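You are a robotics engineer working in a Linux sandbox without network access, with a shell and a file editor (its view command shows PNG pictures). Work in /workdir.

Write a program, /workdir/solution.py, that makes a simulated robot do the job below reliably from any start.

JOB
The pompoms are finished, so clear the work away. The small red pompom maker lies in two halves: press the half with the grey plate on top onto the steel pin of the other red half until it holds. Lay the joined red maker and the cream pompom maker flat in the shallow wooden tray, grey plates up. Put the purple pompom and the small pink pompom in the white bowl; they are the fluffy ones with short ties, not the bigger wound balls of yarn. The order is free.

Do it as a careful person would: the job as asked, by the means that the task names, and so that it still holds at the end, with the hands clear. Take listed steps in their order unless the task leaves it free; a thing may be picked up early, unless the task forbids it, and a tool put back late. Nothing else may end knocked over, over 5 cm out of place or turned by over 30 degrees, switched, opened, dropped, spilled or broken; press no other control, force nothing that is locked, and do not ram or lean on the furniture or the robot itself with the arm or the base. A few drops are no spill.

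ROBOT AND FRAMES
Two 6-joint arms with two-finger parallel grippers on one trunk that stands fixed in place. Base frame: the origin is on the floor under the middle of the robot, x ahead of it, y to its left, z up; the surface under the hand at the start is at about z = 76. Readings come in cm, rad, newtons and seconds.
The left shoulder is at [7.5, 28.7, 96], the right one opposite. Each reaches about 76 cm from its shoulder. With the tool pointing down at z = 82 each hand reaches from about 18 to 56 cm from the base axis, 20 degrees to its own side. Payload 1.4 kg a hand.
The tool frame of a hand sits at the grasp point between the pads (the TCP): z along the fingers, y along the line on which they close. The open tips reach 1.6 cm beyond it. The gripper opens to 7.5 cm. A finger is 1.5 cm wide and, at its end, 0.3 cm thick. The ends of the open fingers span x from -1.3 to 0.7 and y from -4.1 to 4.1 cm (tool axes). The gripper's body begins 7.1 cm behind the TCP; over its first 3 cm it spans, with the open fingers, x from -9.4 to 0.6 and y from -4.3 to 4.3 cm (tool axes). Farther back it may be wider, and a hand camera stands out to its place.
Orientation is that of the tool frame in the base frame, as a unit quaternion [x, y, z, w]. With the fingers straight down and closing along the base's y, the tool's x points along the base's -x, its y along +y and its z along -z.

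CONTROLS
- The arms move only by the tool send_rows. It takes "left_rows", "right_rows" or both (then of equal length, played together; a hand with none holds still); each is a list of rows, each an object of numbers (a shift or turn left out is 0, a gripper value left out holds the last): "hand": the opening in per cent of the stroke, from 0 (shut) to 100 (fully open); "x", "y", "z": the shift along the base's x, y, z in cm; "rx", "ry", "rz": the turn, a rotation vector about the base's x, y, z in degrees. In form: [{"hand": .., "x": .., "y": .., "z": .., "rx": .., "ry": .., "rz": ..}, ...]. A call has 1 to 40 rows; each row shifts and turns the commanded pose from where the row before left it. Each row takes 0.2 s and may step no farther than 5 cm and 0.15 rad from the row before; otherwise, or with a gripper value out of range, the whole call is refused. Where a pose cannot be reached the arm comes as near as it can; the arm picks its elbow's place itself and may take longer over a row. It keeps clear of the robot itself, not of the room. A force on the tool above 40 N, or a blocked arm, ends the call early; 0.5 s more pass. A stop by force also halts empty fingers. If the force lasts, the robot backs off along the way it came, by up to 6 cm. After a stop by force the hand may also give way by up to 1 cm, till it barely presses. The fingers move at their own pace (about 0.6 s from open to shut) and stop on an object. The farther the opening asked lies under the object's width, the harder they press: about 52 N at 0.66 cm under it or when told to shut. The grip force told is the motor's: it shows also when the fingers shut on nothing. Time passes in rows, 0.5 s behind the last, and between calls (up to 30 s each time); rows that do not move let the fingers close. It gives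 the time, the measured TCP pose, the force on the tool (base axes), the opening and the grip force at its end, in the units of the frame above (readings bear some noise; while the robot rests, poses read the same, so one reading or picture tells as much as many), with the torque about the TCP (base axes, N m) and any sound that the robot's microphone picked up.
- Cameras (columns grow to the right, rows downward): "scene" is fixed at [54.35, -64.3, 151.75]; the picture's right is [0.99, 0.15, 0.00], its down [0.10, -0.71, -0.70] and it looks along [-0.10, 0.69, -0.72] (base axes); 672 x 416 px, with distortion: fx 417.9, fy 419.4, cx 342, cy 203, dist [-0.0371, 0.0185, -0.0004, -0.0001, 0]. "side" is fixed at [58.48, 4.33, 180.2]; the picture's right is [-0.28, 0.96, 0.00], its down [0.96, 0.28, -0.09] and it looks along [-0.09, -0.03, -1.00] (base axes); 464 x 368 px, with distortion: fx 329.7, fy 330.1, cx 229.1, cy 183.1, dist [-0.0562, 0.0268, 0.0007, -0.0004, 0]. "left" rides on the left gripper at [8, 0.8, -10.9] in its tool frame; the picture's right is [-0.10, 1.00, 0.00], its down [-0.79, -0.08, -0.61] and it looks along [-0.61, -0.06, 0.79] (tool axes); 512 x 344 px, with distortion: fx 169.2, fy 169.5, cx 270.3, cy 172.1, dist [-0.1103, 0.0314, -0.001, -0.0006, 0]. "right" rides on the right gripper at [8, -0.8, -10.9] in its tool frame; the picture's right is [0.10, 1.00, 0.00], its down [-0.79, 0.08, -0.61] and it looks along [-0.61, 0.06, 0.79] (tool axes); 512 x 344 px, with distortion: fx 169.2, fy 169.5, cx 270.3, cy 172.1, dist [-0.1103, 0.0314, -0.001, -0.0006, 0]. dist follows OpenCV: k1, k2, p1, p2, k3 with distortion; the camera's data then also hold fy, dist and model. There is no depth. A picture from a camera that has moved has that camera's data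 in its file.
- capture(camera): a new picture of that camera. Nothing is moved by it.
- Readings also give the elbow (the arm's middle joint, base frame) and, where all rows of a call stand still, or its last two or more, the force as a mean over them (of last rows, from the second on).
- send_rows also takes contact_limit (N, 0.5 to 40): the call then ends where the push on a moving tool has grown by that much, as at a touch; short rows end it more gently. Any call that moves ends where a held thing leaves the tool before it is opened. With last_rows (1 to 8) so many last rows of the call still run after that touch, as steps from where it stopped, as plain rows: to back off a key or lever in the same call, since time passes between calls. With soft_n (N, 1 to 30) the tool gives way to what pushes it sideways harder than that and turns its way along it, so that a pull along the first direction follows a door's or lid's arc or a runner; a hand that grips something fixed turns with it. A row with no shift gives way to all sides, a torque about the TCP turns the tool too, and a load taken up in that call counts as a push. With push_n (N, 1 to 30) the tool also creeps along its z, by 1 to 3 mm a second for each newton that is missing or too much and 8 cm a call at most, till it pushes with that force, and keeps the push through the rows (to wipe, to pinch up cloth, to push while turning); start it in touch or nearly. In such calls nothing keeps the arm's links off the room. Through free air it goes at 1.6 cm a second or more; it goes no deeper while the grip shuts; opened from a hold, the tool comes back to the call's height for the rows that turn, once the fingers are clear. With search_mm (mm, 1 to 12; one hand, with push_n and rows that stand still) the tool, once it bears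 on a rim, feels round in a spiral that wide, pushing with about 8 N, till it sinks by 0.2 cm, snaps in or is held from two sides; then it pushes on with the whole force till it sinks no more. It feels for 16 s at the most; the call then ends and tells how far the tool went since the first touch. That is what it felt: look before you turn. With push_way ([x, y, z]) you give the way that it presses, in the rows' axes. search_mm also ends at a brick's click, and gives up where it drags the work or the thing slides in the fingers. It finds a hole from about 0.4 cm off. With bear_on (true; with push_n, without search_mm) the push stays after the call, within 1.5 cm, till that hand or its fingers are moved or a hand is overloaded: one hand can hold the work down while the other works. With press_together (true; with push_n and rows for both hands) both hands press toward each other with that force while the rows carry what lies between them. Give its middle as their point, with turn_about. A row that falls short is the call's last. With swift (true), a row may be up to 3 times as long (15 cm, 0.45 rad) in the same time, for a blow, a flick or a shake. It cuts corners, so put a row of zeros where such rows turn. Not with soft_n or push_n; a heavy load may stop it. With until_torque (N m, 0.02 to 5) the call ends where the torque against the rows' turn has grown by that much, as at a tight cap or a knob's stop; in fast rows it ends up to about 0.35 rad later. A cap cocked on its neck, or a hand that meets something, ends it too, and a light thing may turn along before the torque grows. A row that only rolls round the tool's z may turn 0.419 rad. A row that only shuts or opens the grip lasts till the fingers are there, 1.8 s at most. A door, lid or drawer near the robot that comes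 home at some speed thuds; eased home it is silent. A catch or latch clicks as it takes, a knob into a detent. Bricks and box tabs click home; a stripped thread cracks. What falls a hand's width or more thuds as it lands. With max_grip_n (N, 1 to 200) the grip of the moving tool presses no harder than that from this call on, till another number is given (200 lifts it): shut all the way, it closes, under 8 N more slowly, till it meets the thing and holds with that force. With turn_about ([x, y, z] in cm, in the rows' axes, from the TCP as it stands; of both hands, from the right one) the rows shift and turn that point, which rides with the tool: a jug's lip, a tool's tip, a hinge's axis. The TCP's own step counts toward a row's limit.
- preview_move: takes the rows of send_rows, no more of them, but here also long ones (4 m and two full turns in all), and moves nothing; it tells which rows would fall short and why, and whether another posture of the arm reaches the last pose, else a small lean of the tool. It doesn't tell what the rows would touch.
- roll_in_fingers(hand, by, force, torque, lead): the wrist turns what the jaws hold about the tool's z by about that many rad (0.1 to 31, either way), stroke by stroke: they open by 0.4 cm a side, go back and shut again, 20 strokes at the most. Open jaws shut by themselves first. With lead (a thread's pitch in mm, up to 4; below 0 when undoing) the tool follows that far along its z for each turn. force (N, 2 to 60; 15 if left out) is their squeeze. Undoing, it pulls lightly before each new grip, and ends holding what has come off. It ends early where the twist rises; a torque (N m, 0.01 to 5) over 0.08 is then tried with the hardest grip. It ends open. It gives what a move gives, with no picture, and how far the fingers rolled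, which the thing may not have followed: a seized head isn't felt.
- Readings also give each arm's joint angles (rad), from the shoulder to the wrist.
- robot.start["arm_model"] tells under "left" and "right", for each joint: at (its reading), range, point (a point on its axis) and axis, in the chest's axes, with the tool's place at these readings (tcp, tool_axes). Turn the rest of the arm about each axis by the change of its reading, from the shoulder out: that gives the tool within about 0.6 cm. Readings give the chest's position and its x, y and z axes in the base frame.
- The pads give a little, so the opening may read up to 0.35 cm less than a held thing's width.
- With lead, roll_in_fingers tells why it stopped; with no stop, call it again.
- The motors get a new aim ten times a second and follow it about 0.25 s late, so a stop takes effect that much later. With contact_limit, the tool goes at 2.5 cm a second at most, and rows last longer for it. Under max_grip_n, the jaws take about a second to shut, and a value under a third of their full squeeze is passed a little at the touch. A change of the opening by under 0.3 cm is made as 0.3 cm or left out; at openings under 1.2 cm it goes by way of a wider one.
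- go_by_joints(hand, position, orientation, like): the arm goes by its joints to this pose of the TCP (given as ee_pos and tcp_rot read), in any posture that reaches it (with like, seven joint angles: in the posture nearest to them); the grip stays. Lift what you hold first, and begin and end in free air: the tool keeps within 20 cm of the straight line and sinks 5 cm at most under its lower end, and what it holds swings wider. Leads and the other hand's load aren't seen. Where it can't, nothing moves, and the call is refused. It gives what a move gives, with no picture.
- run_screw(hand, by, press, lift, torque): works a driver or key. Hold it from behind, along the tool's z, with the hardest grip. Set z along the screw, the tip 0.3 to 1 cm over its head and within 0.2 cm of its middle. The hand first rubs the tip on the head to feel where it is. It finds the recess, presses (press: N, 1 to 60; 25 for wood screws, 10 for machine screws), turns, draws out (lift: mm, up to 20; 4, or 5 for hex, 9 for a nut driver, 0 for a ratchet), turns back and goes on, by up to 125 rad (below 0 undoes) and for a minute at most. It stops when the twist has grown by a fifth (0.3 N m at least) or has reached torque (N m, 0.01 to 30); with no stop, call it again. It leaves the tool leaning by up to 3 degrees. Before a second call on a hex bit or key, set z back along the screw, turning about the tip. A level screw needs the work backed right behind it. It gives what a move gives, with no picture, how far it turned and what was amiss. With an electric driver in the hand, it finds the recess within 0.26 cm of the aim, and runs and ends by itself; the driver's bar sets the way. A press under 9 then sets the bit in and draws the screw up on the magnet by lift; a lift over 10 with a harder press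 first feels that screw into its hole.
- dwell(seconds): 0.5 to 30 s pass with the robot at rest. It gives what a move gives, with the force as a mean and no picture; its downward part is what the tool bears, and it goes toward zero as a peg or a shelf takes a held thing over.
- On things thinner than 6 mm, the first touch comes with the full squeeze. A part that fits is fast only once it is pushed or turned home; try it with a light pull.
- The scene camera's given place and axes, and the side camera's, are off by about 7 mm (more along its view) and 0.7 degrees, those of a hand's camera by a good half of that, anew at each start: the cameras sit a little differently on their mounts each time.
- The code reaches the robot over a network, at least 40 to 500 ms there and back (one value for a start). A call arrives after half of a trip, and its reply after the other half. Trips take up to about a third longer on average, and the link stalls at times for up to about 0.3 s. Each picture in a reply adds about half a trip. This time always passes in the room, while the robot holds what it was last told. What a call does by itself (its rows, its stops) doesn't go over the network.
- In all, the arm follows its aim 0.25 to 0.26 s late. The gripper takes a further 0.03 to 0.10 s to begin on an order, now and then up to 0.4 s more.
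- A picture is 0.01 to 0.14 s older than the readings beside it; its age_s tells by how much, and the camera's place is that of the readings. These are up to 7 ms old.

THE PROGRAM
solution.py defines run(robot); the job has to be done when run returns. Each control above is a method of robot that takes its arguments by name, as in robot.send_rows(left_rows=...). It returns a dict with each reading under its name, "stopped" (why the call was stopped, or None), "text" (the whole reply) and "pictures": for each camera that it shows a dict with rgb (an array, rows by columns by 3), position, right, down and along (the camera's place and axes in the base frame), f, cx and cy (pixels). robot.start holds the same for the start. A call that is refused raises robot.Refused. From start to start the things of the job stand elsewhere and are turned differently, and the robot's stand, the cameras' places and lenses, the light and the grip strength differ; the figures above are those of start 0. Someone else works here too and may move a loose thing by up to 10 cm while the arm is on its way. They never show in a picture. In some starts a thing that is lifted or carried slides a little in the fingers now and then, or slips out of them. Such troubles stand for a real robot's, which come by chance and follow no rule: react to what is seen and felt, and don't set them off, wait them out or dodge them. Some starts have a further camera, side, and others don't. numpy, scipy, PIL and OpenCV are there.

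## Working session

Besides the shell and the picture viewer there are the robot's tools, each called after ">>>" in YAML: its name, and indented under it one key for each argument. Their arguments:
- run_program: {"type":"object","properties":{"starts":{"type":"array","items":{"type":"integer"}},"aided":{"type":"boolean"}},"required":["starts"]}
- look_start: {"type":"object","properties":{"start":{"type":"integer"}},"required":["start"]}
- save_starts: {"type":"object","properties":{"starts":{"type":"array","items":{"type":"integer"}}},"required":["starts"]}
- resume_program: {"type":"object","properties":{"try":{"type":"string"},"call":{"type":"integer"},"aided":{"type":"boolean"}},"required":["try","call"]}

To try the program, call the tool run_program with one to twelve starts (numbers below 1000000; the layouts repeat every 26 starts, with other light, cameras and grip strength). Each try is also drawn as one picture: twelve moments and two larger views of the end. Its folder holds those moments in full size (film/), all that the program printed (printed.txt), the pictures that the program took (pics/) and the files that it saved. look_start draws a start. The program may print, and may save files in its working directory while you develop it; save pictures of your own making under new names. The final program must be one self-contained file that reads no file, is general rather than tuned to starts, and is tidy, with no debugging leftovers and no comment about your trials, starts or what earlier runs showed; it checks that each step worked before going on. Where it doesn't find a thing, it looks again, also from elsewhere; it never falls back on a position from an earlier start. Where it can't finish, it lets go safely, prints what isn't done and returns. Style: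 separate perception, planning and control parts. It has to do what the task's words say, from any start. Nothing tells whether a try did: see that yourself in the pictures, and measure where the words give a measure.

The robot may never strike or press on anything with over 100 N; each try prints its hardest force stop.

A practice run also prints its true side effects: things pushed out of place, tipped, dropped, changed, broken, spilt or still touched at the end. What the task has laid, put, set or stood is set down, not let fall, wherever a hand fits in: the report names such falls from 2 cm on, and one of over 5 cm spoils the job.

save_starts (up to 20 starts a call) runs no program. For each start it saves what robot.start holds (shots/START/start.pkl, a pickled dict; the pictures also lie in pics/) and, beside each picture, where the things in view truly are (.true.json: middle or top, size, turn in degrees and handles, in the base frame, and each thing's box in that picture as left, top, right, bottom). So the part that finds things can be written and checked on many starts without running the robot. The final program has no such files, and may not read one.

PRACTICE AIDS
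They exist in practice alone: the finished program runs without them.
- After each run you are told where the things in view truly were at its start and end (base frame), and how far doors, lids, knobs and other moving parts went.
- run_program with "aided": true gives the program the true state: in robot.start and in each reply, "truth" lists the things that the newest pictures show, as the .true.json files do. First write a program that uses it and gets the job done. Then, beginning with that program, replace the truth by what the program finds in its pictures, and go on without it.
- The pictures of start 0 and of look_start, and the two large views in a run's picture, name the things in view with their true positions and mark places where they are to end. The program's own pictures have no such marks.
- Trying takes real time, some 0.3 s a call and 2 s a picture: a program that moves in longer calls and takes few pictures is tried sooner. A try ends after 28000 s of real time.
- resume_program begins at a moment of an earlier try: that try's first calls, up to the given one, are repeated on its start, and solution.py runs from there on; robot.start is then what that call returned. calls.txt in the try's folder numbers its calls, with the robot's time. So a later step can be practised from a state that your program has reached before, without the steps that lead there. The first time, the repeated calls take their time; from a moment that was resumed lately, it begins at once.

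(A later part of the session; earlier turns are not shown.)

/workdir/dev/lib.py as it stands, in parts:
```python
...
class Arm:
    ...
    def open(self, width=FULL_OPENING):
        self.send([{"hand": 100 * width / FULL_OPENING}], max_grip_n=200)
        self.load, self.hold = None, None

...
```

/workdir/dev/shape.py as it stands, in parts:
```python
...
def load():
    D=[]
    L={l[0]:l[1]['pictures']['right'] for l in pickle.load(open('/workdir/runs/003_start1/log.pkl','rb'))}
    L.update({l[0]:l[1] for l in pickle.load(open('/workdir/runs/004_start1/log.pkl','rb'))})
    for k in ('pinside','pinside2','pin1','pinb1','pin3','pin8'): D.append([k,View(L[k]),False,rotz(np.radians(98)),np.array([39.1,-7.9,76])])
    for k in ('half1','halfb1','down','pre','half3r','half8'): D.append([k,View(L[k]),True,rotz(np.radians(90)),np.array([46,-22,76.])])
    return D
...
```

```bash
cd /workdir && cat dev/trace.py dev/build.sh dev/util.py; ls runs/008_start3; sed -n 40,200p runs/008_start3/printed.txt | cut -c1-200
```

```text
# ---------------------------------------------------------------- dev tracing
import pickle, time, traceback
np.set_printoptions(precision=2, suppress=True, linewidth=200)
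LOG = []; TRUTH = {}; CALLS = [0]
def _truth(r):
    for t in r.get('truth') or []:
        n = t['name']; k = None
        if n == 'pompom maker' and t['size'][0] < 8: k = 'pin'
        elif n == 'pompom maker half' and t['size'][0] < 8: k = 'half'
        elif n == 'pompom maker half' and t['size'][0] < 10.5: k = 'cream'
        elif n == 'wooden tray' and 'centre' in t: k = 'tray'
        elif n == 'bowl': k = 'bowl'
        elif n == 'pompom':
            c = np.array(t['corners']); k = 'purple' if np.linalg.norm(c[0] - c[2]) > 5.4 else 'pink'
        if k: TRUTH[k] = t
KEY = {PIN_HALF: 'pin', PLATE_HALF: 'half', RED_MAKER: 'pin', CREAM_MAKER: 'cream', TRAY: 'tray', BOWL: 'bowl', PURPLE_POMPOM: 'purple', PINK_POMPOM: 'pink'}
SHORT = {**KEY, RED_MAKER: 'red'}
def _tp(kind):
    t = TRUTH.get(KEY[kind])
    return np.array(t.get('centre', t.get('top'))) if t else None
def _te(kind, pose):
    t = _tp(kind)
    return '' if t is None else f'err {(pose.pos - t)[:2]}'
class Spy:
    def __init__(s, robot): s.r = robot; s.start = robot.start; s.Refused = robot.Refused
    def capture(s, camera):
        r = s.r.capture(camera=camera); CALLS[0] += 1; TRUTH.clear() if camera != 'side' else None; _truth(r)
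        LOG.append(dict(call=CALLS[0], camera=camera, picture=r['pictures'][camera], truth=dict(TRUTH))); return r
    def send_rows(s, **kw):
        r = s.r.send_rows(**kw); CALLS[0] += 1
        extra = [l for l in r['text'].split('\n') if l and not l.startswith(('left_', 'right_', 'chest', 'time_s', 'left joints', 'right joints', 'truth'))]
        if extra: print(f'   #{CALLS[0]} TEXT', [e[:230] for e in extra])
        return r
    def __getattr__(s, n): return getattr(s.r, n)
def _wrap(owner, name, after):
    f = getattr(owner, name) if isinstance(owner, type) else owner[name]
    def g(*a, **k):
        out = f(*a, **k); after(out, *a, **k); return out
    setattr(owner, name, g) if isinstance(owner, type) else owner.__setitem__(name, g)
MOVES = open('moves.txt', 'w')
def _sent(out, arm, rows, **k):
    r = arm.reading; s = arm.side
    print(CALLS[0], s[0], len(rows), k or '', 'pos', arm.pose.pos, 'lag', arm.pose.pos - arm.command.pos, np.degrees(rotation_vector(arm.pose.rot @ arm.command.rot.T)).round(1), 'F', r[s + '_contact_force'], 'w', arm.opening, r[s + '_grip_force'], 't', r['time_s'], file=MOVES, flush=True)
_wrap(Arm, 'send', _sent)
_wrap(Arm, 'look', lambda v, arm: LOG[-1].update(tool=(v.tool.rot, v.tool.pos), mount=(arm.mount.rot, arm.mount.pos), opening=arm.opening, load=arm.load and SHORT[arm.load], hold=arm.hold and (arm.hold.rot, arm.hold.pos), world={SHORT[k]: (p.rot, p.pos) for k, p in JOB[0].world.items()}))
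G = globals(); JOB = []
_wrap(G, 'find_near', lambda o, v, kind, e, *a: print(f'   #{CALLS[0]} p{len(LOG)-1} see', SHORT[kind], 'NONE' if o is None else f'{o.score:.2f} {o.pose.pos} d {o.pose.pos - e.pos} tilt {np.degrees(rotation_vector(o.turn))[:2].round(1)} {_te(kind, o.pose)}'))
_wrap(G, 'find_hold', lambda o, v, kind, h: print(f'   #{CALLS[0]} p{len(LOG)-1} hold', SHORT[kind], 'NONE' if o is None else f'{o.inverse().pos} d {o.inverse().pos - h.inverse().pos} turn {np.degrees(rotation_vector(o.rot.T @ h.rot)).round(1)}'))
def _beneath(m, v, pin, plate):
    rel = m.pose.inverse() @ plate; t = (_tp(PLATE_HALF) - _tp(PIN_HALF)) if 'pin' in TRUTH and 'half' in TRUTH else None
    print(f'   #{CALLS[0]} p{len(LOG)-1} beneath {m.score:.2f} rel {m.pose.rot @ rel.pos} tilt {np.degrees(rel.tilt):.1f} toolz {v.tool.pos[2]:.2f} true {t}')
_wrap(G, 'find_beneath', _beneath)
_wrap(Job, 'find_in', lambda o, job, views, kinds: print(f'#{CALLS[0]} SURVEY', ' '.join(f'{SHORT[k]}:' + ('MISSING' if k in o else f'{job.world[k].pos[:2].round(1)}' + ('' if _tp(k) is None else f'e{length((job.world[k].pos - _tp(k))[:2]):.1f}')) for k in kinds)))
_wrap(G, 'choose_errand', lambda o, r, w, kind, b: print('ERRAND', SHORT[kind], o and (SHORT[o.kind], 'relay' if o.taker else 'direct')))
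_wrap(Job, 'hover_over', lambda o, job, e: print(f'   #{CALLS[0]} grasp', o[0].side, f'lean {np.degrees(np.arccos(-o[1].rot[2, 2])):.0f} az {np.degrees(heading((job.world[e.kind] @ o[1]).rot[:, 1])) - 90:.0f}'))
_wrap(Job, 'carry', lambda o, job, arm, e: print(f'   #{CALLS[0]} place {o.berth.pos} cost {o.cost:.1f} lean {np.degrees(np.arccos(-o.tool.rot[2, 2])):.0f}'))
_wrap(Arm, 'shut', lambda o, arm, f: print(f'   #{CALLS[0]} shut w {arm.opening} F {arm.reading[arm.side + "_grip_force"]}'))
_wrap(Arm, 'lower', lambda o, arm, t, **k: print(f'   #{CALLS[0]} lowered, off {arm.pose.pos - t.pos}'))
_wrap(Arm, 'press_down', lambda o, arm, f: print(f'   #{CALLS[0]} pressed snap={o} z {arm.pose.pos[2]}'))
_wrap(Job, '__init__', lambda o, job, r: JOB.append(job))
_run = run
def run(robot):
    try: _run(Spy(robot))
    except Exception: traceback.print_exc(file=__import__('sys').stdout)
    finally: pickle.dump(LOG, open('log.pkl', 'wb')); print('calls', CALLS[0], 'pictures', len(LOG), 'time', JOB[0].arms['right'].reading['time_s'] if JOB else 0)
#!/bin/bash
# build.sh [extra files]: solution.py = sources + extras
cd /workdir
cat src/[a-z]_*.py > dev/lib.py
cat dev/lib.py "$@" > solution.py
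import sys,pickle; sys.path.insert(0,'/workdir/dev'); sys.path.insert(0,'/workdir')
from lib import *; from mont import mont
cv2.setNumThreads(1); np.set_printoptions(precision=2,suppress=True,linewidth=170)
def toolof(r,side): return Pose(Rotation.from_quat(r[side+'_tcp_rot']).as_matrix(),np.array(r[side+'_ee_pos']))
def overlay(v,items,n=480,pad=12,gamma=0.75):
    uv=np.vstack([v.project(pose(p.points)) for pieces,pose,_ in items for p in pieces]); c=(uv.min(0)+uv.max(0))/2; Z=n/(np.ptp(uv,axis=0).max()+pad)
    A=np.array([[Z,0,n/2-Z*c[0]],[0,Z,n/2-Z*c[1]]]); im=cv2.warpAffine(v.rgb[...,::-1].copy(),A,(n,n),flags=cv2.INTER_CUBIC)
    im=(255*(im/255.)**gamma).astype(np.uint8)
    for k,(pieces,pose,hid) in enumerate(items):
        o=trace(v,pieces,pose,hid)
        for a in o.pixels: cv2.circle(im,tuple(np.round(A@np.r_[a,1]).astype(int)),1,[(0,255,0),(255,255,0),(0,255,255)][k%3],-1)
    return im
calls.txt
film
film.png
log.pkl
moves.txt
pics
printed.txt
solution.py
   #82 TEXT ['stops so far: 1, the hardest at 40 N']
   #83 p17 see half 0.85 [34.62 -2.58 77.64] d [-0.3   0.14  0.03] tilt [ 1.  -0.2] err [-0.08  0.82]
   #84 TEXT ['stops so far: 1, the hardest at 40 N']
   #85 p18 see half 0.85 [34.57 -2.59 77.61] d [-0.05 -0.   -0.03] tilt [-0.1 -0. ] err [-0.13  0.81]
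   #86 TEXT ['stops so far: 1, the hardest at 40 N']
   #87 TEXT ['stops so far: 1, the hardest at 40 N']
   #88 TEXT ['stops so far: 1, the hardest at 40 N']
   #89 TEXT ['stops so far: 1, the hardest at 40 N']
   #90 TEXT ['stops so far: 1, the hardest at 40 N']
   #90 lowered, off [-0.04 -0.01 -0.1 ]
   #91 TEXT ['stops so far: 1, the hardest at 40 N']
   #91 shut w 4.52 F 39.5
   #92 TEXT ['stops so far: 1, the hardest at 40 N']
   #93 p19 hold half [-0.26  0.02  1.73] d [-0.01 -0.02  0.09] turn [ 0.1 -1.4  0.1]
   #94 TEXT ['stops so far: 1, the hardest at 40 N']
   #95 p20 hold half [-0.25 -0.01  1.72] d [ 0.01 -0.02 -0.01] turn [ 1.1 -0.   0.2]
   #95 p20 see pin 0.43 [39.92 -3.35 76.73] d [4.78 0.36 0.73] tilt [-0.2 -0.4] err [1.22 0.85]
   #96 TEXT ['stops so far: 1, the hardest at 40 N']
   #97 p21 hold half [-0.19  0.03  1.74] d [0.05 0.04 0.02] turn [-1.   1.4  0. ]
   #97 p21 see pin 0.38 [43.44 -6.04 76.71] d [ 3.53 -2.69 -0.02] tilt [-0.3 -0.2] err [ 1.24 -0.04]
   #98 TEXT ['stops so far: 1, the hardest at 40 N']
   #99 p22 hold half [-0.17  0.04  1.69] d [ 0.02  0.   -0.05] turn [-0.  -0.5 -0.1]
   #99 p22 see pin 0.43 [ 44.4  -10.51  76.65] d [ 0.96 -4.48 -0.05] tilt [-0.6  0.5] err [ 0.7  -0.81]
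   #100 TEXT ['stops so far: 1, the hardest at 40 N']
   #101 p23 hold half [-0.16  0.01  1.7 ] d [ 0.01 -0.03  0.01] turn [ 0.2  0.4 -0.1]
   #101 p23 see pin NONE
Trying again: the red half with the pin is not where it was seen.
   #102 p24 hold half [-0.15  0.01  1.7 ] d [ 0.01 -0.   -0.  ] turn [0.1 0.1 0. ]
   #103 TEXT ['stops so far: 1, the hardest at 40 N']
   #104 p25 hold half [-0.2   0.01  1.69] d [-0.04  0.   -0.  ] turn [ 0.  -0.4  0. ]
   #104 place [ 42. -21.  76.] cost 1.1 lean 0
   #105 TEXT ['stops so far: 1, the hardest at 40 N']
   #106 TEXT ['stops so far: 1, the hardest at 40 N']
   #107 p26 hold half [-0.22  0.02  1.71] d [-0.02  0.01  0.02] turn [-0.2  1.3  0.1]
   #108 TEXT ['stops so far: 1, the hardest at 40 N']
   #109 TEXT ['stops so far: 1, the hardest at 40 N']
   #110 TEXT ['stops so far: 1, the hardest at 40 N']
   #111 TEXT ['stops so far: 1, the hardest at 40 N']
   #112 TEXT ['stops so far: 1, the hardest at 40 N']
   #113 TEXT ['stops so far: 1, the hardest at 40 N']
   #114 TEXT ['stops so far: 1, the hardest at 40 N']
   #114 lowered, off [-0.01  0.02  1.59]
   #115 TEXT ['stops so far: 1, the hardest at 40 N']
   #116 TEXT ['stops so far: 1, the hardest at 40 N']
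   #117 TEXT ['stops so far: 1, the hardest at 40 N']
   #118 TEXT ['stops so far: 1, the hardest at 40 N']
   #119 TEXT ['stops so far: 1, the hardest at 40 N']
   #120 TEXT ['stops so far: 1, the hardest at 40 N']
#122 SURVEY tray:[32.9 20.5]e0.6 bowl:[ 68.8 -27.2]e0.7 half:[ 41.2 -21.6]e0.7 pin:[ 43.3 -21.1]e1.7 cream:[57.  -3.4] purple:[ 65.8 -10. ]e0.2 pink:[53.3 10.4]e0.4
ERRAND half ('half', 'direct')
   #123 TEXT ['stops so far: 1, the hardest at 40 N']
   #124 TEXT ['stops so far: 1, the hardest at 40 N']
   #125 p29 see half 0.78 [ 42.08 -20.96  77.46] d [0.91 0.63 1.46] tilt [-0.5 -1.8] err [0.38 0.24]
   #125 grasp right lean 0 az 4
   #126 TEXT ['stops so far: 1, the hardest at 40 N']
   #127 p30 see half 0.79 [ 41.89 -20.86  77.47] d [-0.19  0.1   0.01] tilt [ 0.9 -1. ] err [0.19 0.34]
   #128 TEXT ['stops so far: 1, the hardest at 40 N']
   #129 p31 see half 0.77 [ 41.76 -20.92  77.45] d [-0.13 -0.05 -0.02] tilt [0.2 0.2] err [0.06 0.28]
   #130 TEXT ['stops so far: 1, the hardest at 40 N']
   #131 TEXT ['stops so far: 1, the hardest at 40 N']
   #132 TEXT ['stops so far: 1, the hardest at 40 N']
   #133 TEXT ['stops so far: 1, the hardest at 40 N']
   #134 TEXT ['stops so far: 1, the hardest at 40 N']
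   #135 TEXT ['stops so far: 1, the hardest at 40 N']
   #135 lowered, off [ 0.04  0.01 -0.05]
   #136 TEXT ['stops so far: 1, the hardest at 40 N']
   #136 shut w 4.51 F 40.0
   #137 TEXT ['stops so far: 1, the hardest at 40 N']
   #138 p32 hold half [-0.25 -0.    1.64] d [-0.09  0.01  0.09] turn [ 0.1 -1.1  0.6]
   #139 TEXT ['stops so far: 1, the hardest at 40 N']
   #140 p33 hold half [-0.27  0.03  1.66] d [-0.02  0.03  0.02] turn [-0.9 -1.1 -0.5]
   #140 p33 see pin 0.40 [ 47.16 -23.86  76.92] d [ 3.81 -2.72  0.92] tilt [ 0.  -1.9] err [ 1.16 -0.46]
   #141 TEXT ['stops so far: 1, the hardest at 40 N']
   #142 p34 hold half [-0.26  0.03  1.64] d [ 0.01 -0.   -0.02] turn [ 0.1 -0.1  0.1]
   #142 p34 see pin 0.42 [ 48.32 -28.2   77.03] d [ 1.16 -4.34  0.11] tilt [-1.8 -1.8] err [ 0.62 -1.2 ]
   #143 TEXT ['stops so far: 1, the hardest at 40 N']
   #144 p35 hold half [-0.19  0.01  1.64] d [ 0.06 -0.02 -0.  ] turn [0.7 1.4 0.1]
   #144 p35 see pin 0.35 [ 46.84 -32.31  76.04] d [-1.48 -4.11 -0.99] tilt [-0.2 -2.6] err [ 0.14 -1.31]
   #145 TEXT ['stops so far: 1, the hardest at 40 N']
   #146 p36 hold half [-0.24 -0.02  1.64] d [-0.05 -0.03  0.  ] turn [0.4 0.2 0.2]
   #146 p36 see pin 0.34 [ 50.8  -29.99  76.74] d [3.96 2.31 0.7 ] tilt [ 0.6 -0.5] err [0.9  0.81]
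   #147 TEXT ['stops so far: 1, the hardest at 40 N']
   #148 p37 hold half [-0.21 -0.01  1.59] d [ 0.03  0.01 -0.05] turn [ 0.   0.2 -0. ]
   #148 p37 see pin 0.40 [ 57.01 -30.2   76.71] d [ 6.21 -0.21 -0.04] tilt [1.5 0.1] err [1.71 0.1 ]
Trying again: there is no good way to put the red half with the grey plate down.
   #149 p38 hold half [-0.2  -0.01  1.59] d [ 0.  0. -0.] turn [-0.1  0.1  0. ]
   #150 TEXT ['right hand out of reach, approached as far as the arm can: row 1 (row 1: joint 4 at its end (1 is at the shoulder); short by 0.9 cm and 0.017 rad)', 'stops so far: 1, the hardest at 40 
   #151 p39 hold half [-0.2  -0.01  1.59] d [-0. -0. -0.] turn [ 0.1 -0.1 -0.1]
   #152 TEXT ['right hand out of reach, approached as far as the arm can: row 1 (row 1: joint 4 at its end (1 is at the shoulder); short by 2.0 cm and 0.035 rad)', 'stops so far: 1, the hardest at 40 
   #153 p40 hold half [-0.21 -0.01  1.59] d [-0.    0.01  0.01] turn [-0.1  0.1  0.1]
   #154 TEXT ['right hand out of reach, approached as far as the arm can: row 1 (row 1: joint 4 at its end (1 is at the shoulder); short by 1.7 cm and 0.0 rad)', 'stops so far: 1, the hardest at 40 N'
   #155 p41 hold half [-0.22 -0.    1.59] d [-0.01  0.   -0.  ] turn [-0.1 -0.2  0. ]
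   #156 TEXT ['right hand out of reach, approached as far as the arm can: row 1 (row 1: joint 4 at its end (1 is at the shoulder); short by 1.9 cm and 0.0 rad)', 'stops so far: 1, the hardest at 40 N'
   #157 p42 hold half [-0.27  0.01  1.6 ] d [-0.06  0.02  0.01] turn [-0.5 -1.8 -0.3]
   #158 TEXT ['right hand out of reach, approached as far as the arm can: row 1 (row 1: joint 4 at its end (1 is at the shoulder); short by 1.8 cm and 0.0 rad)', 'stops so far: 1, the hardest at 40 N'
   #159 p43 hold half [-0.27  0.01  1.59] d [-0.    0.   -0.01] turn [-0.2 -0.1  0. ]
   #160 TEXT ['stops so far: 1, the hardest at 40 N']
   #161 TEXT ['right hand out of reach, approached as far as the arm can: row 1 (row 1: joint 4 at its end (1 is at the shoulder); short by 0.3 cm and 0.0 rad)', 'stops so far: 1, the hardest at 40 N'
   #162 TEXT ['stops so far: 1, the hardest at 40 N']
   #163 TEXT ['stops so far: 1, the hardest at 40 N']
   #164 TEXT ['right hand out of reach, approached as far as the arm can: row 1 (row 1: joint 4 at its end (1 is at the shoulder); short by 3.3 cm and 0.0 rad)', 'stops so far: 1, the hardest at 40 N'
#166 SURVEY tray:[32.9 20.5] bowl:[ 68.8 -27.2]e0.7 half:[ 54.8 -30.9]e0.3 pin:MISSING cream:[57.  -3.4] purple:[ 65.7 -10. ]e0.2 pink:[53.3 10.4]e0.4
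   #167 TEXT ['right hand out of reach, approached as far as the arm can: row 1 (row 1: joint 4 at its end (1 is at the shoulder); short by 3.6 cm and 0.07 rad)', 'stops so far: 1, the hardest at 40 N
#168 SURVEY pin:MISSING
   #169 TEXT ['right hand out of reach, approached as far as the arm can: row 1 (row 1: joint 4 at its end (1 is at the shoulder); short by 3.2 cm and 0.035 rad)', 'stops so far: 1, the hardest at 40 
#170 SURVEY pin:MISSING
   #171 TEXT ['right hand out of reach, approached as far as the arm can: row 1 (row 1: joint 4 at its end (1 is at the shoulder); short by 3.6 cm and 0.087 rad)', 'stops so far: 1, the hardest at 40 
#172 SURVEY pin:MISSING
   #173 TEXT ['right hand out of reach, approached as far as the arm can: row 1 (row 1: joint 4 at its end (1 is at the shoulder); short by 3.6 cm and 0.087 rad)', 'stops so far: 1, the hardest at 40 
   #174 TEXT ['stops so far: 1, the hardest at 40 N']
#175 SURVEY pin:[ 56.8 -31.2]e1.9
   #176 TEXT ['stops so far: 1, the hardest at 40 N']
ERRAND half ('half', 'direct')
   #177 TEXT ['stops so far: 1, the hardest at 40 N']
   #178 TEXT ['right hand out of reach, approached as far as the arm can: row 1 (row 1: joint 4 at its end (1 is at the shoulder); short by 3.6 cm and 0.07 rad)', 'stops so far: 1, the hardest at 40 N
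   #179 p50 see half 0.46 [ 55.84 -31.25  77.52] d [ 1.08 -0.39  1.52] tilt [-0.1 -1.7] err [ 0.94 -0.15]
   #180 TEXT ['stops so far: 1, the hardest at 40 N']
   #181 TEXT ['right hand out of reach, approached as far as the arm can: row 1 (row 1: joint 4 at its end (1 is at the shoulder); short by 0.6 cm and 0.122 rad)', 'stops so far: 1, the hardest at 40 
   #182 p51 see half 0.50 [ 55.61 -31.29  77.8 ] d [-0.23 -0.04  0.28] tilt [-0.6 -1.8] err [ 0.71 -0.19]
   #183 TEXT ['stops so far: 1, the hardest at 40 N']
   #184 TEXT ['right hand out of reach, approached as far as the arm can: row 1 (row 1: joint 4 at its end (1 is at the shoulder); short by 0.7 cm and 0.105 rad)', 'stops so far: 1, the hardest at 40 
   #185 p52 see half 0.50 [ 55.64 -31.32  77.8 ] d [ 0.03 -0.04 -0.01] tilt [-1.  -2.9] err [ 0.74 -0.22]
   #186 TEXT ['stops so far: 1, the hardest at 40 N']
   #187 TEXT ['right hand out of reach, approached as far as the arm can: row 1 (row 1: joint 4 at its end (1 is at the shoulder); short by 0.7 cm and 0.105 rad)', 'stops so far: 1, the hardest at 40 
   #188 p53 see half 0.50 [ 55.48 -31.42  77.9 ] d [-0.17 -0.1   0.11] tilt [-1.9 -1.5] err [ 0.58 -0.32]
   #189 TEXT ['stops so far: 1, the hardest at 40 N']
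   #190 TEXT ['right hand out of reach, approached as far as the arm can: row 1 (row 1: joint 4 at its end (1 is at the shoulder); short by 0.7 cm and 0.105 rad)', 'stops so far: 1, the hardest at 40 
   #191 p54 see half 0.51 [ 55.54 -31.44  77.83] d [ 0.06 -0.02 -0.07] tilt [-1.9 -2. ] err [ 0.64 -0.34]
Trying again: there is no good way to take the red half with the grey plate.
   #192 TEXT ['stops so far: 1, the hardest at 40 N']
   #193 TEXT ['stops so far: 1, the hardest at 40 N']
   #194 TEXT ['right hand out of reach, approached as far as the arm can: row 1 (row 1: joint 4 at its end (1 is at the shoulder); short by 0.8 cm and 0.105 rad)', 'stops so far: 1, the hardest at 40 
#196 SURVEY tray:[32.9 20.5] bowl:[ 68.8 -27.2]e0.7 half:[ 54.5 -31.6]e0.7 pin:MISSING cream:[57.1 -3.4] purple:[ 65.7 -10. ]e0.2 pink:[53.3 10.4]e0.4
   #197 TEXT ['right hand out of reach, approached as far as the arm can: row 1 (row 1: joint 4 at its end (1 is at the shoulder); short by 3.6 cm and 0.07 rad)', 'stops so far: 1, the hardest at 40 N
#198 SURVEY pin:MISSING
   #199 TEXT ['right hand out of reach, approached as far as the arm can: row 1 (row 1: joint 4 at its end (1 is at the shoulder); short by 3.3 cm and 0.035 rad)', 'stops so far: 1, the hardest at 40 
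#200 SURVEY pin:MISSING
   #201 TEXT ['right hand out of reach, approached as far as the arm can: row 1 (row 1: joint 4 at its end (1 is at the shoulder); short by 3.8 cm and 0.087 rad)', 'stops so far: 1, the hardest at 40 
#202 SURVEY pin:MISSING
   #203 TEXT ["right hand out of reach, approached as far as the arm can: row 1 (row 1: the arm can't take that pose from this posture; short by 3.6 cm and 0.087 rad)", 'stops so far: 1, the hardest a
   #204 TEXT ['stops so far: 1, the hardest at 40 N']
#205 SURVEY pin:[ 56.2 -30. ]e1.7
   #206 TEXT ['stops so far: 1, the hardest at 40 N']
ERRAND half ('half', 'direct')
   #207 TEXT ['stops so far: 1, the hardest at 40 N']
   #208 TEXT ["right hand out of reach, approached as far as the arm can: row 1 (row 1: the arm can't take that pose from this posture; short by 3.7 cm and 0.07 rad)", 'stops so far: 1, the hardest at
   #209 p61 see half 0.37 [ 56.15 -31.72  76.49] d [ 1.64 -0.08  0.49] tilt [-5.  -0.2] err [ 1.25 -0.62]
   #210 TEXT ['stops so far: 1, the hardest at 40 N']
   #211 TEXT ["right hand out of reach, approached as far as the arm can: row 1 (row 1: the arm can't take that pose from this posture; short by 0.3 cm and 0.07 rad)", 'stops so far: 1, the hardest at
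   #212 p62 see half 0.31 [ 56.93 -31.42  76.85] d [0.78 0.3  0.36] tilt [-0.9  3.1] err [ 2.03 -0.32]
   #213 TEXT ['stops so far: 1, the hardest at 40 N']
   #214 TEXT ['right hand out of reach, approached as far as the arm can: row 3 (row 3: joint 4 at its end (1 is at the shoulder); short by 0.1 cm and 0.07 rad)', 'stops so far: 1, the hardest at 40 N
   #215 p63 see half 0.77 [ 55.46 -31.35  77.48] d [-1.47  0.07  0.63] tilt [-1.  -1.2] err [ 0.56 -0.25]
   #216 TEXT ['stops so far: 1, the hardest at 40 N']
   #217 TEXT ['right hand out of reach, approached as far as the arm can: row 1 (row 1: joint 4 at its end (1 is at the shoulder); short by 0.1 cm and 0.052 rad)', 'stops so far: 1, the hardest at 40 
   #218 p64 see half 0.78 [ 55.39 -31.35  77.48] d [-0.07 -0.01  0.  ] tilt [-0.7 -0.8] err [ 0.49 -0.25]
   #219 TEXT ['stops so far: 1, the hardest at 40 N']
   #220 TEXT ['stops so far: 1, the hardest at 40 N']
   #221 p65 see half 0.78 [ 55.19 -31.07  77.61] d [-0.2   0.28  0.12] tilt [-0.2 -0.6] err [0.39 0.03]
Trying again: there is no good way to take the red half with the grey plate.
   #222 TEXT ['stops so far: 1, the hardest at 40 N']
```

```bash
cd /workdir && sed -n 30,75p runs/008_start3/moves.txt | cut -c1-220; grep -n -i "stop" runs/008_start3/moves.txt | cut -c1-250 | head
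```

```text
38 r 1  pos [42.86 -9.73 81.25] lag [-0.24 -0.21 -0.07] [ 0.   0.2 -0.5] F [-1.4, -1.7, 0.0] w 4.51 37.4 t 58.9
40 r 1  pos [43.06 -9.58 81.37] lag [-0.02 -0.09  0.25] [ 0.3 -0.  -0.4] F [-7.2, -3.4, 0.4] w 4.51 38.1 t 60.5
41 r 1  pos [43.23 -9.54 81.36] lag [ 0.27 -0.01  0.44] [ 0.4 -0.4 -0.4] F [0.9, -0.3, 1.1] w 4.51 37.8 t 61.6
42 r 1  pos [42.99 -9.66 80.96] lag [ 0.18 -0.07  0.24] [ 0.3 -0.1 -0.4] F [2.6, 0.0, 0.6] w 4.51 37.2 t 62.6
43 r 1  pos [42.97 -9.64 80.85] lag [ 0.24 -0.05  0.33] [ 0.3 -0.2 -0.4] F [5.1, 1.6, 0.3] w 4.51 37.6 t 63.7
44 r 1  pos [42.9  -9.65 80.67] lag [ 0.25 -0.05  0.35] [ 0.3 -0.1 -0.3] F [0.3, -0.4, 0.8] w 4.51 37.4 t 64.7
45 r 1  pos [42.8  -9.69 80.46] lag [ 0.18 -0.08  0.34] [ 0.2 -0.1 -0.3] F [1.1, 0.1, 1.8] w 4.51 37.4 t 65.8
46 r 1  pos [42.88 -9.63 80.45] lag [ 0.25 -0.04  0.53] [ 0.4 -0.3 -0.3] F [0.5, -0.3, 1.1] w 4.51 37.6 t 66.9
47 r 1  pos [42.88 -9.62 80.29] lag [ 0.28 -0.01  0.57] [ 0.4 -0.4 -0.3] F [1.2, -1.0, 0.4] w 4.51 37.2 t 67.9
48 r 1  pos [42.79 -9.64 80.07] lag [ 0.22 -0.01  0.55] [ 0.4 -0.4 -0.3] F [3.7, 0.8, -0.3] w 4.51 36.9 t 69.0
49 r 1  pos [42.87 -9.6  79.97] lag [0.28 0.04 0.65] [ 0.4 -0.5 -0.3] F [0.3, 0.3, 2.4] w 4.51 37.5 t 70.0
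50 r 1  pos [42.89 -9.63 79.8 ] lag [0.32 0.04 0.68] [ 0.4 -0.5 -0.3] F [0.9, -0.2, 1.9] w 4.51 37.5 t 71.2
51 r 1  pos [42.9  -9.63 79.77] lag [0.37 0.06 0.85] [ 0.4 -0.5 -0.3] F [1.2, -0.4, 3.1] w 4.51 37.4 t 72.2
52 r 1  pos [42.89 -9.62 79.76] lag [0.39 0.08 1.04] [ 0.4 -0.5 -0.3] F [0.8, 0.7, 4.4] w 4.51 37.4 t 73.3
53 r 1  pos [42.86 -9.6  79.61] lag [0.4  0.12 1.09] [ 0.5 -0.7 -0.4] F [-0.1, 0.2, 4.0] w 4.51 37.9 t 74.3
54 r 1  pos [42.87 -9.59 79.57] lag [0.42 0.16 1.25] [ 0.8 -0.6 -0.4] F [0.2, -0.5, 3.8] w 4.51 37.3 t 75.4
55 r 1  pos [42.92 -9.55 79.49] lag [0.5  0.24 1.37] [ 0.8 -0.7 -0.4] F [6.5, 2.7, 6.4] w 4.51 37.2 t 76.5
56 r 1  pos [42.89 -9.51 79.46] lag [0.52 0.33 1.54] [ 0.8 -0.7 -0.4] F [3.8, 0.9, 6.2] w 4.51 36.9 t 77.5
57 r 1  pos [42.9  -9.56 79.43] lag [0.56 0.36 1.71] [ 1.1 -0.7 -0.3] F [5.6, 1.8, 7.8] w 4.51 37.5 t 78.6
58 r 1  pos [42.87 -9.57 79.47] lag [0.53 0.35 1.15] [ 1.3 -0.9 -0.3] F [-0.5, -0.2, 5.4] w 4.51 37.6 t 79.6
60 r 8 {'push_n': 28.0, 'push_way': [0, 0, -1]} pos [42.9  -9.46 79.09] lag [0.56 0.46 0.77] [ 2.1 -0.9 -0.2] F [-2.9, -3.5, 20.0] w 4.51 37.3 t 82.7
62 r 2  pos [42.94 -9.47 79.23] lag [ 0.04 -0.01 -1.86] [0.3 0.  0.1] F [3.7, 0.4, 12.4] w 4.51 37.4 t 84.5
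63 r 1  pos [42.92 -9.46 79.32] lag [ 0.05 -0.01 -3.07] [ 0.3  0.  -0.1] F [4.8, 0.5, 8.9] w 4.51 37.3 t 85.6
64 r 2  pos [42.94 -9.43 79.09] lag [ 0.02  0.03 -0.23] [ 0.4  0.1 -0.1] F [-0.3, -1.7, 20.5] w 4.51 37.6 t 86.9
66 r 17  pos [34.82 -3.54 79.24] lag [ 1.91 -0.46 -0.87] [-0.8 -6.1 -1.3] F [3.7, -2.5, 19.0] w 4.51 37.6 t 91.7
68 r 2  pos [33.81 -2.53 79.2 ] lag [ 3.19  0.22 -0.91] [ 0.4 -8.7 -0.7] F [4.0, -1.8, 20.2] w 4.52 38.0 t 93.6
69 r 2  pos [33.98 -2.55 79.06] lag [ 0.17 -0.02 -0.14] [-0.9 -2.2  0.1] F [-1.1, -2.0, 26.4] w 4.52 38.0 t 94.9
70 r 1 {'max_grip_n': 200} pos [34.07 -2.6  79.43] lag [ 0.26 -0.07  0.23] [-0.8 -2.3  0.3] F [-0.5, -0.8, 1.2] w 6.02 0.2 t 96.9
71 r 8  pos [34.11 -2.52 78.15] lag [0. 0. 0.] [0. 0. 0.] F [0.3, -0.1, 1.7] w 6.02 0.0 t 98.2
72 l 1 {'max_grip_n': 200} pos [23.55 46.24 97.97] lag [-0.02 -0.11 -0.03] [-0.   0.7  0.3] F [-0.2, -0.4, -0.1] w 7.5 0.1 t 99.2
73 r 30  pos [ 23.44 -46.31  97.4 ] lag [-0.11  0.06 -0.6 ] [0.3 0.9 0. ] F [0.4, 0.1, -2.1] w 6.02 0.0 t 106.1
76 r 17  pos [ 37.71 -26.73  95.85] lag [-0.12  0.09 -0.15] [ 0.  -0.1 -0.3] F [-4.8, -1.4, -2.1] w 6.02 0.1 t 116.6
78 r 17  pos [ 23.5  -46.36  97.84] lag [-0.05  0.01 -0.16] [0.2 0.6 0.1] F [2.1, -0.3, 1.7] w 6.02 0.1 t 121.7
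79 r 1 {'max_grip_n': 200} pos [ 23.51 -46.35  97.84] lag [-0.04  0.02 -0.16] [0.  0.5 0.2] F [2.2, -1.3, 1.5] w 7.5 0.1 t 122.9
80 r 27  pos [33.94 -3.46 85.73] lag [ 0.09 -0.06 -0.02] [ 0.1 -0.5  0.3] F [-4.0, -3.9, -0.3] w 7.5 0.1 t 129.3
82 r 3  pos [34.58 -2.82 81.77] lag [-0.08 -0.07  0.1 ] [-0.4 -0.5 -0.3] F [-2.3, -2.4, 0.9] w 7.5 0.1 t 131.4
84 r 1  pos [34.52 -2.64 80.64] lag [-0.   -0.04  0.15] [-0.1 -0.2 -0.6] F [-1.5, -2.7, 1.5] w 7.5 0.1 t 133.1
86 r 1  pos [34.65 -2.53 80.34] lag [0.25 0.1  0.34] [ 0.6 -0.4 -0.5] F [0.5, -0.2, 2.1] w 7.5 0.0 t 134.9
87 r 1  pos [34.38 -2.54 80.13] lag [0.16 0.19 0.26] [ 0.5 -0.4 -0.2] F [1.1, 0.2, 1.6] w 7.5 0.1 t 135.9
88 r 1  pos [34.38 -2.53 79.96] lag [0.16 0.27 0.39] [ 0.7 -0.6 -0.2] F [0.4, -1.6, 1.7] w 7.5 0.0 t 137.0
89 r 1  pos [34.3  -2.67 79.64] lag [0.07 0.2  0.37] [ 0.5 -0.4 -0.2] F [-0.7, -0.1, 1.4] w 7.5 0.1 t 138.1
90 r 1  pos [34.35 -2.68 79.26] lag [0.07 0.19 0.27] [ 0.4 -0.3 -0.3] F [-0.4, 0.1, 1.4] w 7.5 0.0 t 139.1
91 r 3 {'max_grip_n': 40.0} pos [34.36 -2.73 79.25] lag [0.08 0.14 0.26] [ 0.4 -0.4  0.1] F [0.3, 0.1, 1.1] w 4.52 39.5 t 141.4
92 r 3  pos [33.91 -3.14 80.99] lag [-0.37 -0.27 -1.  ] [-0.9  0.9  0. ] F [0.2, -0.2, -2.0] w 4.52 38.8 t 142.8
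94 r 11  pos [38.42 -3.71 83.11] lag [0.01 0.28 0.47] [ 0.5 -0.5  0.7] F [0.8, 0.4, 1.7] w 4.52 39.1 t 146.5
96 r 12  pos [42.16 -5.49 82.86] lag [-0.17  0.1  -0.5 ] [-0.5  0.6  0.8] F [2.1, 0.8, 0.1] w 4.52 39.2 t 150.7
```

```bash
cd /workdir && sed -n 1,40p runs/008_start3/printed.txt | cut -c1-330; sed -n 58,73p runs/008_start3/calls.txt | cut -c1-300
```

```text
#4 SURVEY tray:[32.9 20.5]e0.6 bowl:[ 68.8 -27.2]e0.7 half:[ 40.8 -21.7]e0.4 pin:[ 42.8 -10. ]e0.4 cream:[57.1 -3.4] purple:[ 65.7 -10. ]e0.3 pink:[53.3 10.4]e0.4
ERRAND half ('half', 'direct')
   #7 p2 see half 0.80 [ 41.06 -22.13  75.89] d [ 0.29 -0.46 -0.11] tilt [-2.3  1.2] err [ 0.06 -0.13]
   #7 grasp right lean 0 az -89
   #11 p3 see half 0.86 [ 41.04 -22.11  75.92] d [-0.02  0.02  0.03] tilt [-1.3  0.7] err [ 0.04 -0.11]
   #13 p4 see half 0.85 [ 41.22 -22.05  76.02] d [0.18 0.07 0.1 ] tilt [-0.1  0.5] err [ 0.22 -0.05]
   #17 lowered, off [ 0.02 -0.02  0.02]
   #18 shut w 4.51 F 37.6
   #20 p5 hold half [-0.18  0.03  1.92] d [0.03 0.05 0.23] turn [-0.  -0.7  0.1]
   #22 p6 hold half [-0.25 -0.01  1.95] d [-0.06 -0.04  0.03] turn [ 1.7 -4.2  1.8]
   #22 p6 see pin 0.88 [43.06 -9.7  76.23] d [0.03 0.82 0.87] tilt [1.9 0.2] err [0.06 0.6 ]
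   #22 place [43.06 -9.7  77.93] cost 0.8 lean 5
   #31 p7 hold half [-0.22  0.01  1.94] d [ 0.03  0.02 -0.01] turn [-0.8  1.  -0.8]
   #31 p7 beneath 0.73 rel [0.02 0.1  3.02] tilt 1.5 toolz 81.17 true [0.1 0.2 3.4]
   #39 p8 hold half [-0.23  0.02  1.95] d [-0.01  0.    0.01] turn [-0.1  0.   0.1]
   #39 p8 beneath 0.76 rel [ 0.05 -0.08  3.04] tilt 0.3 toolz 81.25 true [0.  0.  3.5]
   #58 lowered, off [0.05 0.09 0.36]
   #59 p9 hold half [-0.12 -0.01  1.87] d [ 0.1  -0.02 -0.08] turn [ 0.6  5.5 -0.2]
   #59 p9 beneath 0.66 rel [-0.06  0.14  1.39] tilt 5.1 toolz 79.47 true [0.  0.  1.8]
   #60 TEXT ['heard: snap']
   #60 pressed snap=True z 79.09
   #61 p10 hold half [-0.06 -0.02  1.79] d [ 0.06 -0.01 -0.09] turn [ 0.1 -0.1  0.1]
   #61 p10 beneath 0.00 rel [-0.09  0.29  1.11] tilt 5.6 toolz 79.09 true [0.  0.  1.7]
Trying again: the right arm does not follow.
   #65 p11 hold half [-0.09 -0.01  1.82] d [-0.03  0.01  0.03] turn [-0.4 -0.4  0.1]
   #67 p12 hold half [-0.27  0.01  1.86] d [-0.18  0.02  0.05] turn [-2.4  6.6 -0.1]
   #67 place [33. -3. 76.] cost 1.3 lean 8
   #71 TEXT ['stops so far: 1, the hardest at 40 N', 'stopped in row 2 (right hand): the force on the tool passed its limit at 40 N (the readings are from after the stop); the commanded pose is now the measured one']
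   #72 TEXT ['stops so far: 1, the hardest at 40 N']
   #73 TEXT ['stops so far: 1, the hardest at 40 N']
#75 SURVEY tray:[32.9 20.5]e0.6 bowl:[ 68.8 -27.2]e0.7 half:[34.  -3.3] pin:MISSING cream:[57.  -3.4] purple:[ 65.7 -10.1]e0.2 pink:[53.3 10.4]e0.4
   #76 TEXT ['stops so far: 1, the hardest at 40 N']
#77 SURVEY pin:[35.1 -3.7]
   #78 TEXT ['stops so far: 1, the hardest at 40 N']
ERRAND half ('half', 'direct')
   #79 TEXT ['stops so far: 1, the hardest at 40 N']
   #80 TEXT ['stops so far: 1, the hardest at 40 N']
   #81 p16 see half 0.74 [34.93 -2.72 77.6 ] d [0.88 0.62 1.6 ] tilt [-1.3 -2.4] err [0.23 0.68]
   #81 grasp right lean 0 az 26
   #82 TEXT ['stops so far: 1, the hardest at 40 N']
58 79.6 s send_rows
59 80.0 s capture
60 82.7 s send_rows
61 83.0 s capture
62 84.5 s send_rows
63 85.6 s send_rows
64 86.9 s send_rows
65 87.2 s capture
66 91.7 s send_rows
67 92.1 s capture
68 93.6 s send_rows
69 94.9 s send_rows
70 96.9 s send_rows
71 98.2 s send_rows
72 99.2 s send_rows
73 106.1 s send_rows
```

```bash
cd /workdir && grep -v "TEXT \['stops so far" runs/008_start3/printed.txt | sed -n '150,260p' | cut -c1-170 | grep -v "out of reach, approached"
```

```text
#289 SURVEY tray:[33.3 20.1]e0.7 bowl:[ 68.8 -27.2]e0.7 half:[ 55.4 -29.7]e1.0 pin:MISSING cream:[ 44.2 -13.3] purple:[ 65.7 -10.1]e0.2 pink:[53.3 10.4]e0.4
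ERRAND cream ('cream', 'direct')
   #292 p81 see cream NONE
Trying again: the cream maker is not where it was seen.
#297 SURVEY tray:[33.3 20.1]e0.7 bowl:[ 68.8 -27.2]e0.7 half:[ 54.9 -31.2]e0.6 pin:MISSING cream:[ 44.2 -13.3] purple:[ 65.7 -10. ]e0.3 pink:[53.3 10.4]e0.4
ERRAND cream ('cream', 'direct')
   #300 p84 see cream NONE
Trying again: the cream maker is not where it was seen.
#305 SURVEY tray:[33.3 20.1]e0.7 bowl:[ 68.8 -27.2]e0.7 half:[ 55.  -29.6]e1.1 pin:MISSING cream:[ 44.2 -13.3] purple:[ 65.7 -10.1]e0.2 pink:[53.3 10.4]e0.4
ERRAND cream ('cream', 'direct')
   #308 p87 see cream NONE
Trying again: the cream maker is not where it was seen.
#313 SURVEY tray:[33.3 20.1]e0.7 bowl:[ 68.8 -27.2]e0.7 half:[ 54.9 -31.2]e0.6 pin:MISSING cream:[ 44.2 -13.3] purple:[ 65.7 -10.1]e0.2 pink:[53.3 10.4]e0.4
ERRAND cream ('cream', 'direct')
   #316 p90 see cream NONE
Trying again: the cream maker is not where it was seen.
Traceback (most recent call last):
  File "solution.py", line 1533, in run
    try: _run(Spy(robot))
         ~~~~^^^^^^^^^^^^
  File "solution.py", line 1467, in run
    job.work()
    ~~~~~~~~^^
  File "solution.py", line 1456, in work
    self.advance(open_tasks[0])
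    ~~~~~~~~~~~~^^^^^^^^^^^^^^^
  File "solution.py", line 1422, in advance
    self.survey([kind, HOMES.get(kind, PIN_HALF)])
    ~~~~~~~~~~~^^^^^^^^^^^^^^^^^^^^^^^^^^^^^^^^^^^
  File "solution.py", line 1239, in survey
    arm.park(self.world)
    ~~~~~~~~^^^^^^^^^^^^
  File "solution.py", line 1163, in park
    self.travel(self.rest, world)
    ~~~~~~~~~~~^^^^^^^^^^^^^^^^^^
  File "solution.py", line 1158, in travel
    self.follow(plan_route(self.reach, self.pose, goal, points, obstacles, 2.3 if self.load else 4.0),
    ~~~~~~~~~~~^^^^^^^^^^^^^^^^^^^^^^^^^^^^^^^^^^^^^^^^^^^^^^^^^^^^^^^^^^^^^^^^^^^^^^^^^^^^^^^^^^^^^^^
  File "solution.py", line 1114, in follow
    rows += rows_between(self.command.turned(self.skew.T), pose.turned(self.skew.T), stride)
            ~~~~~~~~~~~~^^^^^^^^^^^^^^^^^^^^^^^^^^^^^^^^^^^^^^^^^^^^^^^^^^^^^^^^^^^^^^^^^^^^
  File "solution.py", line 1062, in rows_between
    shift, turn = goal.pos - start.pos, rotation_vector(goal.rot @ start.rot.T)
                                        ~~~~~~~~~~~~~~~^^^^^^^^^^^^^^^^^^^^^^^^
  File "solution.py", line 27, in rotation_vector
    return Rotation.from_matrix(matrix).as_rotvec()
           ~~~~~~~~~~~~~~~~~~~~^^^^^^^^
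  File "scipy/spatial/transform/_rotation.pyx", line 1143, in scipy.spatial.transform._rotation.Rotation.from_matrix
ValueError: Non-positive determinant (left-handed or null coordinate frame) in rotation matrix 0: [[ 0.13  0.56 -1.49]
 [ 0.56  2.35 -6.25]
 [-1.49 -6.25 16.66]].
calls 318 pictures 91 time 537.2
```

```bash
cd /workdir && grep -v "TEXT \['stops so far" runs/008_start3/printed.txt | grep -v "out of reach, approached" | grep -n -A28 -m1 "ERRAND cream" | cut -c1-190; python3 - <<'E'
import pickle
L=pickle.load(open('/workdir/runs/008_start3/log.pkl','rb'))
for i in (8,9,10): print(i,L[i]['truth'].get('half'))
E
```

```text
105:ERRAND cream ('cream', 'direct')
106-   #239 p70 see cream 0.62 [57.06 -2.97 76.23] d [0.01 0.43 0.23] tilt [0.2 1. ] err [0.06 1.03]
107-   #239 grasp right lean 35 az 70
108-   #241 p71 see cream 0.58 [56.85 -3.37 76.53] d [-0.21 -0.4   0.3 ] tilt [2.9 1.8] err [-0.15  0.63]
109-   #246 p72 see cream 0.57 [56.73 -3.51 76.58] d [-0.12 -0.14  0.05] tilt [-2.8 -2.4] err [-0.27  0.49]
110-   #254 lowered, off [ 0.02 -0.03 -0.07]
111-   #255 shut w 6.53 F 40.5
112-   #257 p73 hold cream [0.25 0.01 2.17] d [-0.11  0.03  0.41] turn [-1.1 -1.7 -1.6]
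113-   #259 p74 hold cream [ 0.6  -0.01  1.85] d [ 0.34 -0.03 -0.33] turn [-0.8  1.5  0. ]
114-   #259 p74 see tray 0.40 [33.8  25.25 75.36] d [ 0.86  4.74 -0.64] tilt [-1.8 -0. ] err [1.   5.35]
115-   #261 p75 hold cream [0.78 0.1  1.55] d [ 0.18  0.11 -0.29] turn [-2.7 -0.3 -1.9]
116-   #261 p75 see tray 0.47 [32.75 26.5  75.2 ] d [-1.05  1.24 -0.16] tilt [-2.5  1.2] err [-0.05  6.6 ]
117-   #261 place [36.56 21.86 75.5 ] cost 2.2 lean 35
118-Trying again: the right arm does not follow.
119-   #268 p76 hold cream [0.94 0.11 1.38] d [ 0.16  0.01 -0.18] turn [-1.6 -0.7 -0.4]
120-   #270 p77 hold cream [1.59 0.22 0.54] d [ 0.65  0.11 -0.84] turn [-6.8 -1.1 -3.1]
121-   #270 place [ 42. -12.  76.] cost 2.6 lean 34
122-   #273 p78 hold cream [ 2.29  0.52 -0.33] d [ 0.71  0.3  -0.87] turn [-5.7 -1.2 -1.8]
123-   #281 lowered, off [0.75 0.19 1.22]
124-#289 SURVEY tray:[33.3 20.1]e0.7 bowl:[ 68.8 -27.2]e0.7 half:[ 55.4 -29.7]e1.0 pin:MISSING cream:[ 44.2 -13.3] purple:[ 65.7 -10.1]e0.2 pink:[53.3 10.4]e0.4
125-ERRAND cream ('cream', 'direct')
126-   #292 p81 see cream NONE
127-Trying again: the cream maker is not where it was seen.
128-#297 SURVEY tray:[33.3 20.1]e0.7 bowl:[ 68.8 -27.2]e0.7 half:[ 54.9 -31.2]e0.6 pin:MISSING cream:[ 44.2 -13.3] purple:[ 65.7 -10. ]e0.3 pink:[53.3 10.4]e0.4
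129-ERRAND cream ('cream', 'direct')
130-   #300 p84 see cream NONE
131-Trying again: the cream maker is not where it was seen.
132-#305 SURVEY tray:[33.3 20.1]e0.7 bowl:[ 68.8 -27.2]e0.7 half:[ 55.  -29.6]e1.1 pin:MISSING cream:[ 44.2 -13.3] purple:[ 65.7 -10.1]e0.2 pink:[53.3 10.4]e0.4
133-ERRAND cream ('cream', 'direct')
8 {'name': 'pompom maker half', 'centre': [43.0, -10.3, 80.3], 'size': [7.6, 3.3, 1.6], 'yaw': -36.0, 'tilt': 5, 'foot_top_z': [79.1, 81.5]}
9 {'name': 'pompom maker half', 'centre': [43.1, -10.1, 78.6], 'size': [7.6, 3.3, 1.6], 'yaw': -35.0, 'tilt': 1, 'foot_top_z': [77.8, 79.4]}
10 {'name': 'pompom maker half', 'centre': [43.1, -10.0, 78.5], 'size': [7.6, 3.3, 1.6], 'yaw': -35.0, 'tilt': 0, 'foot_top_z': [77.7, 79.3]}
```

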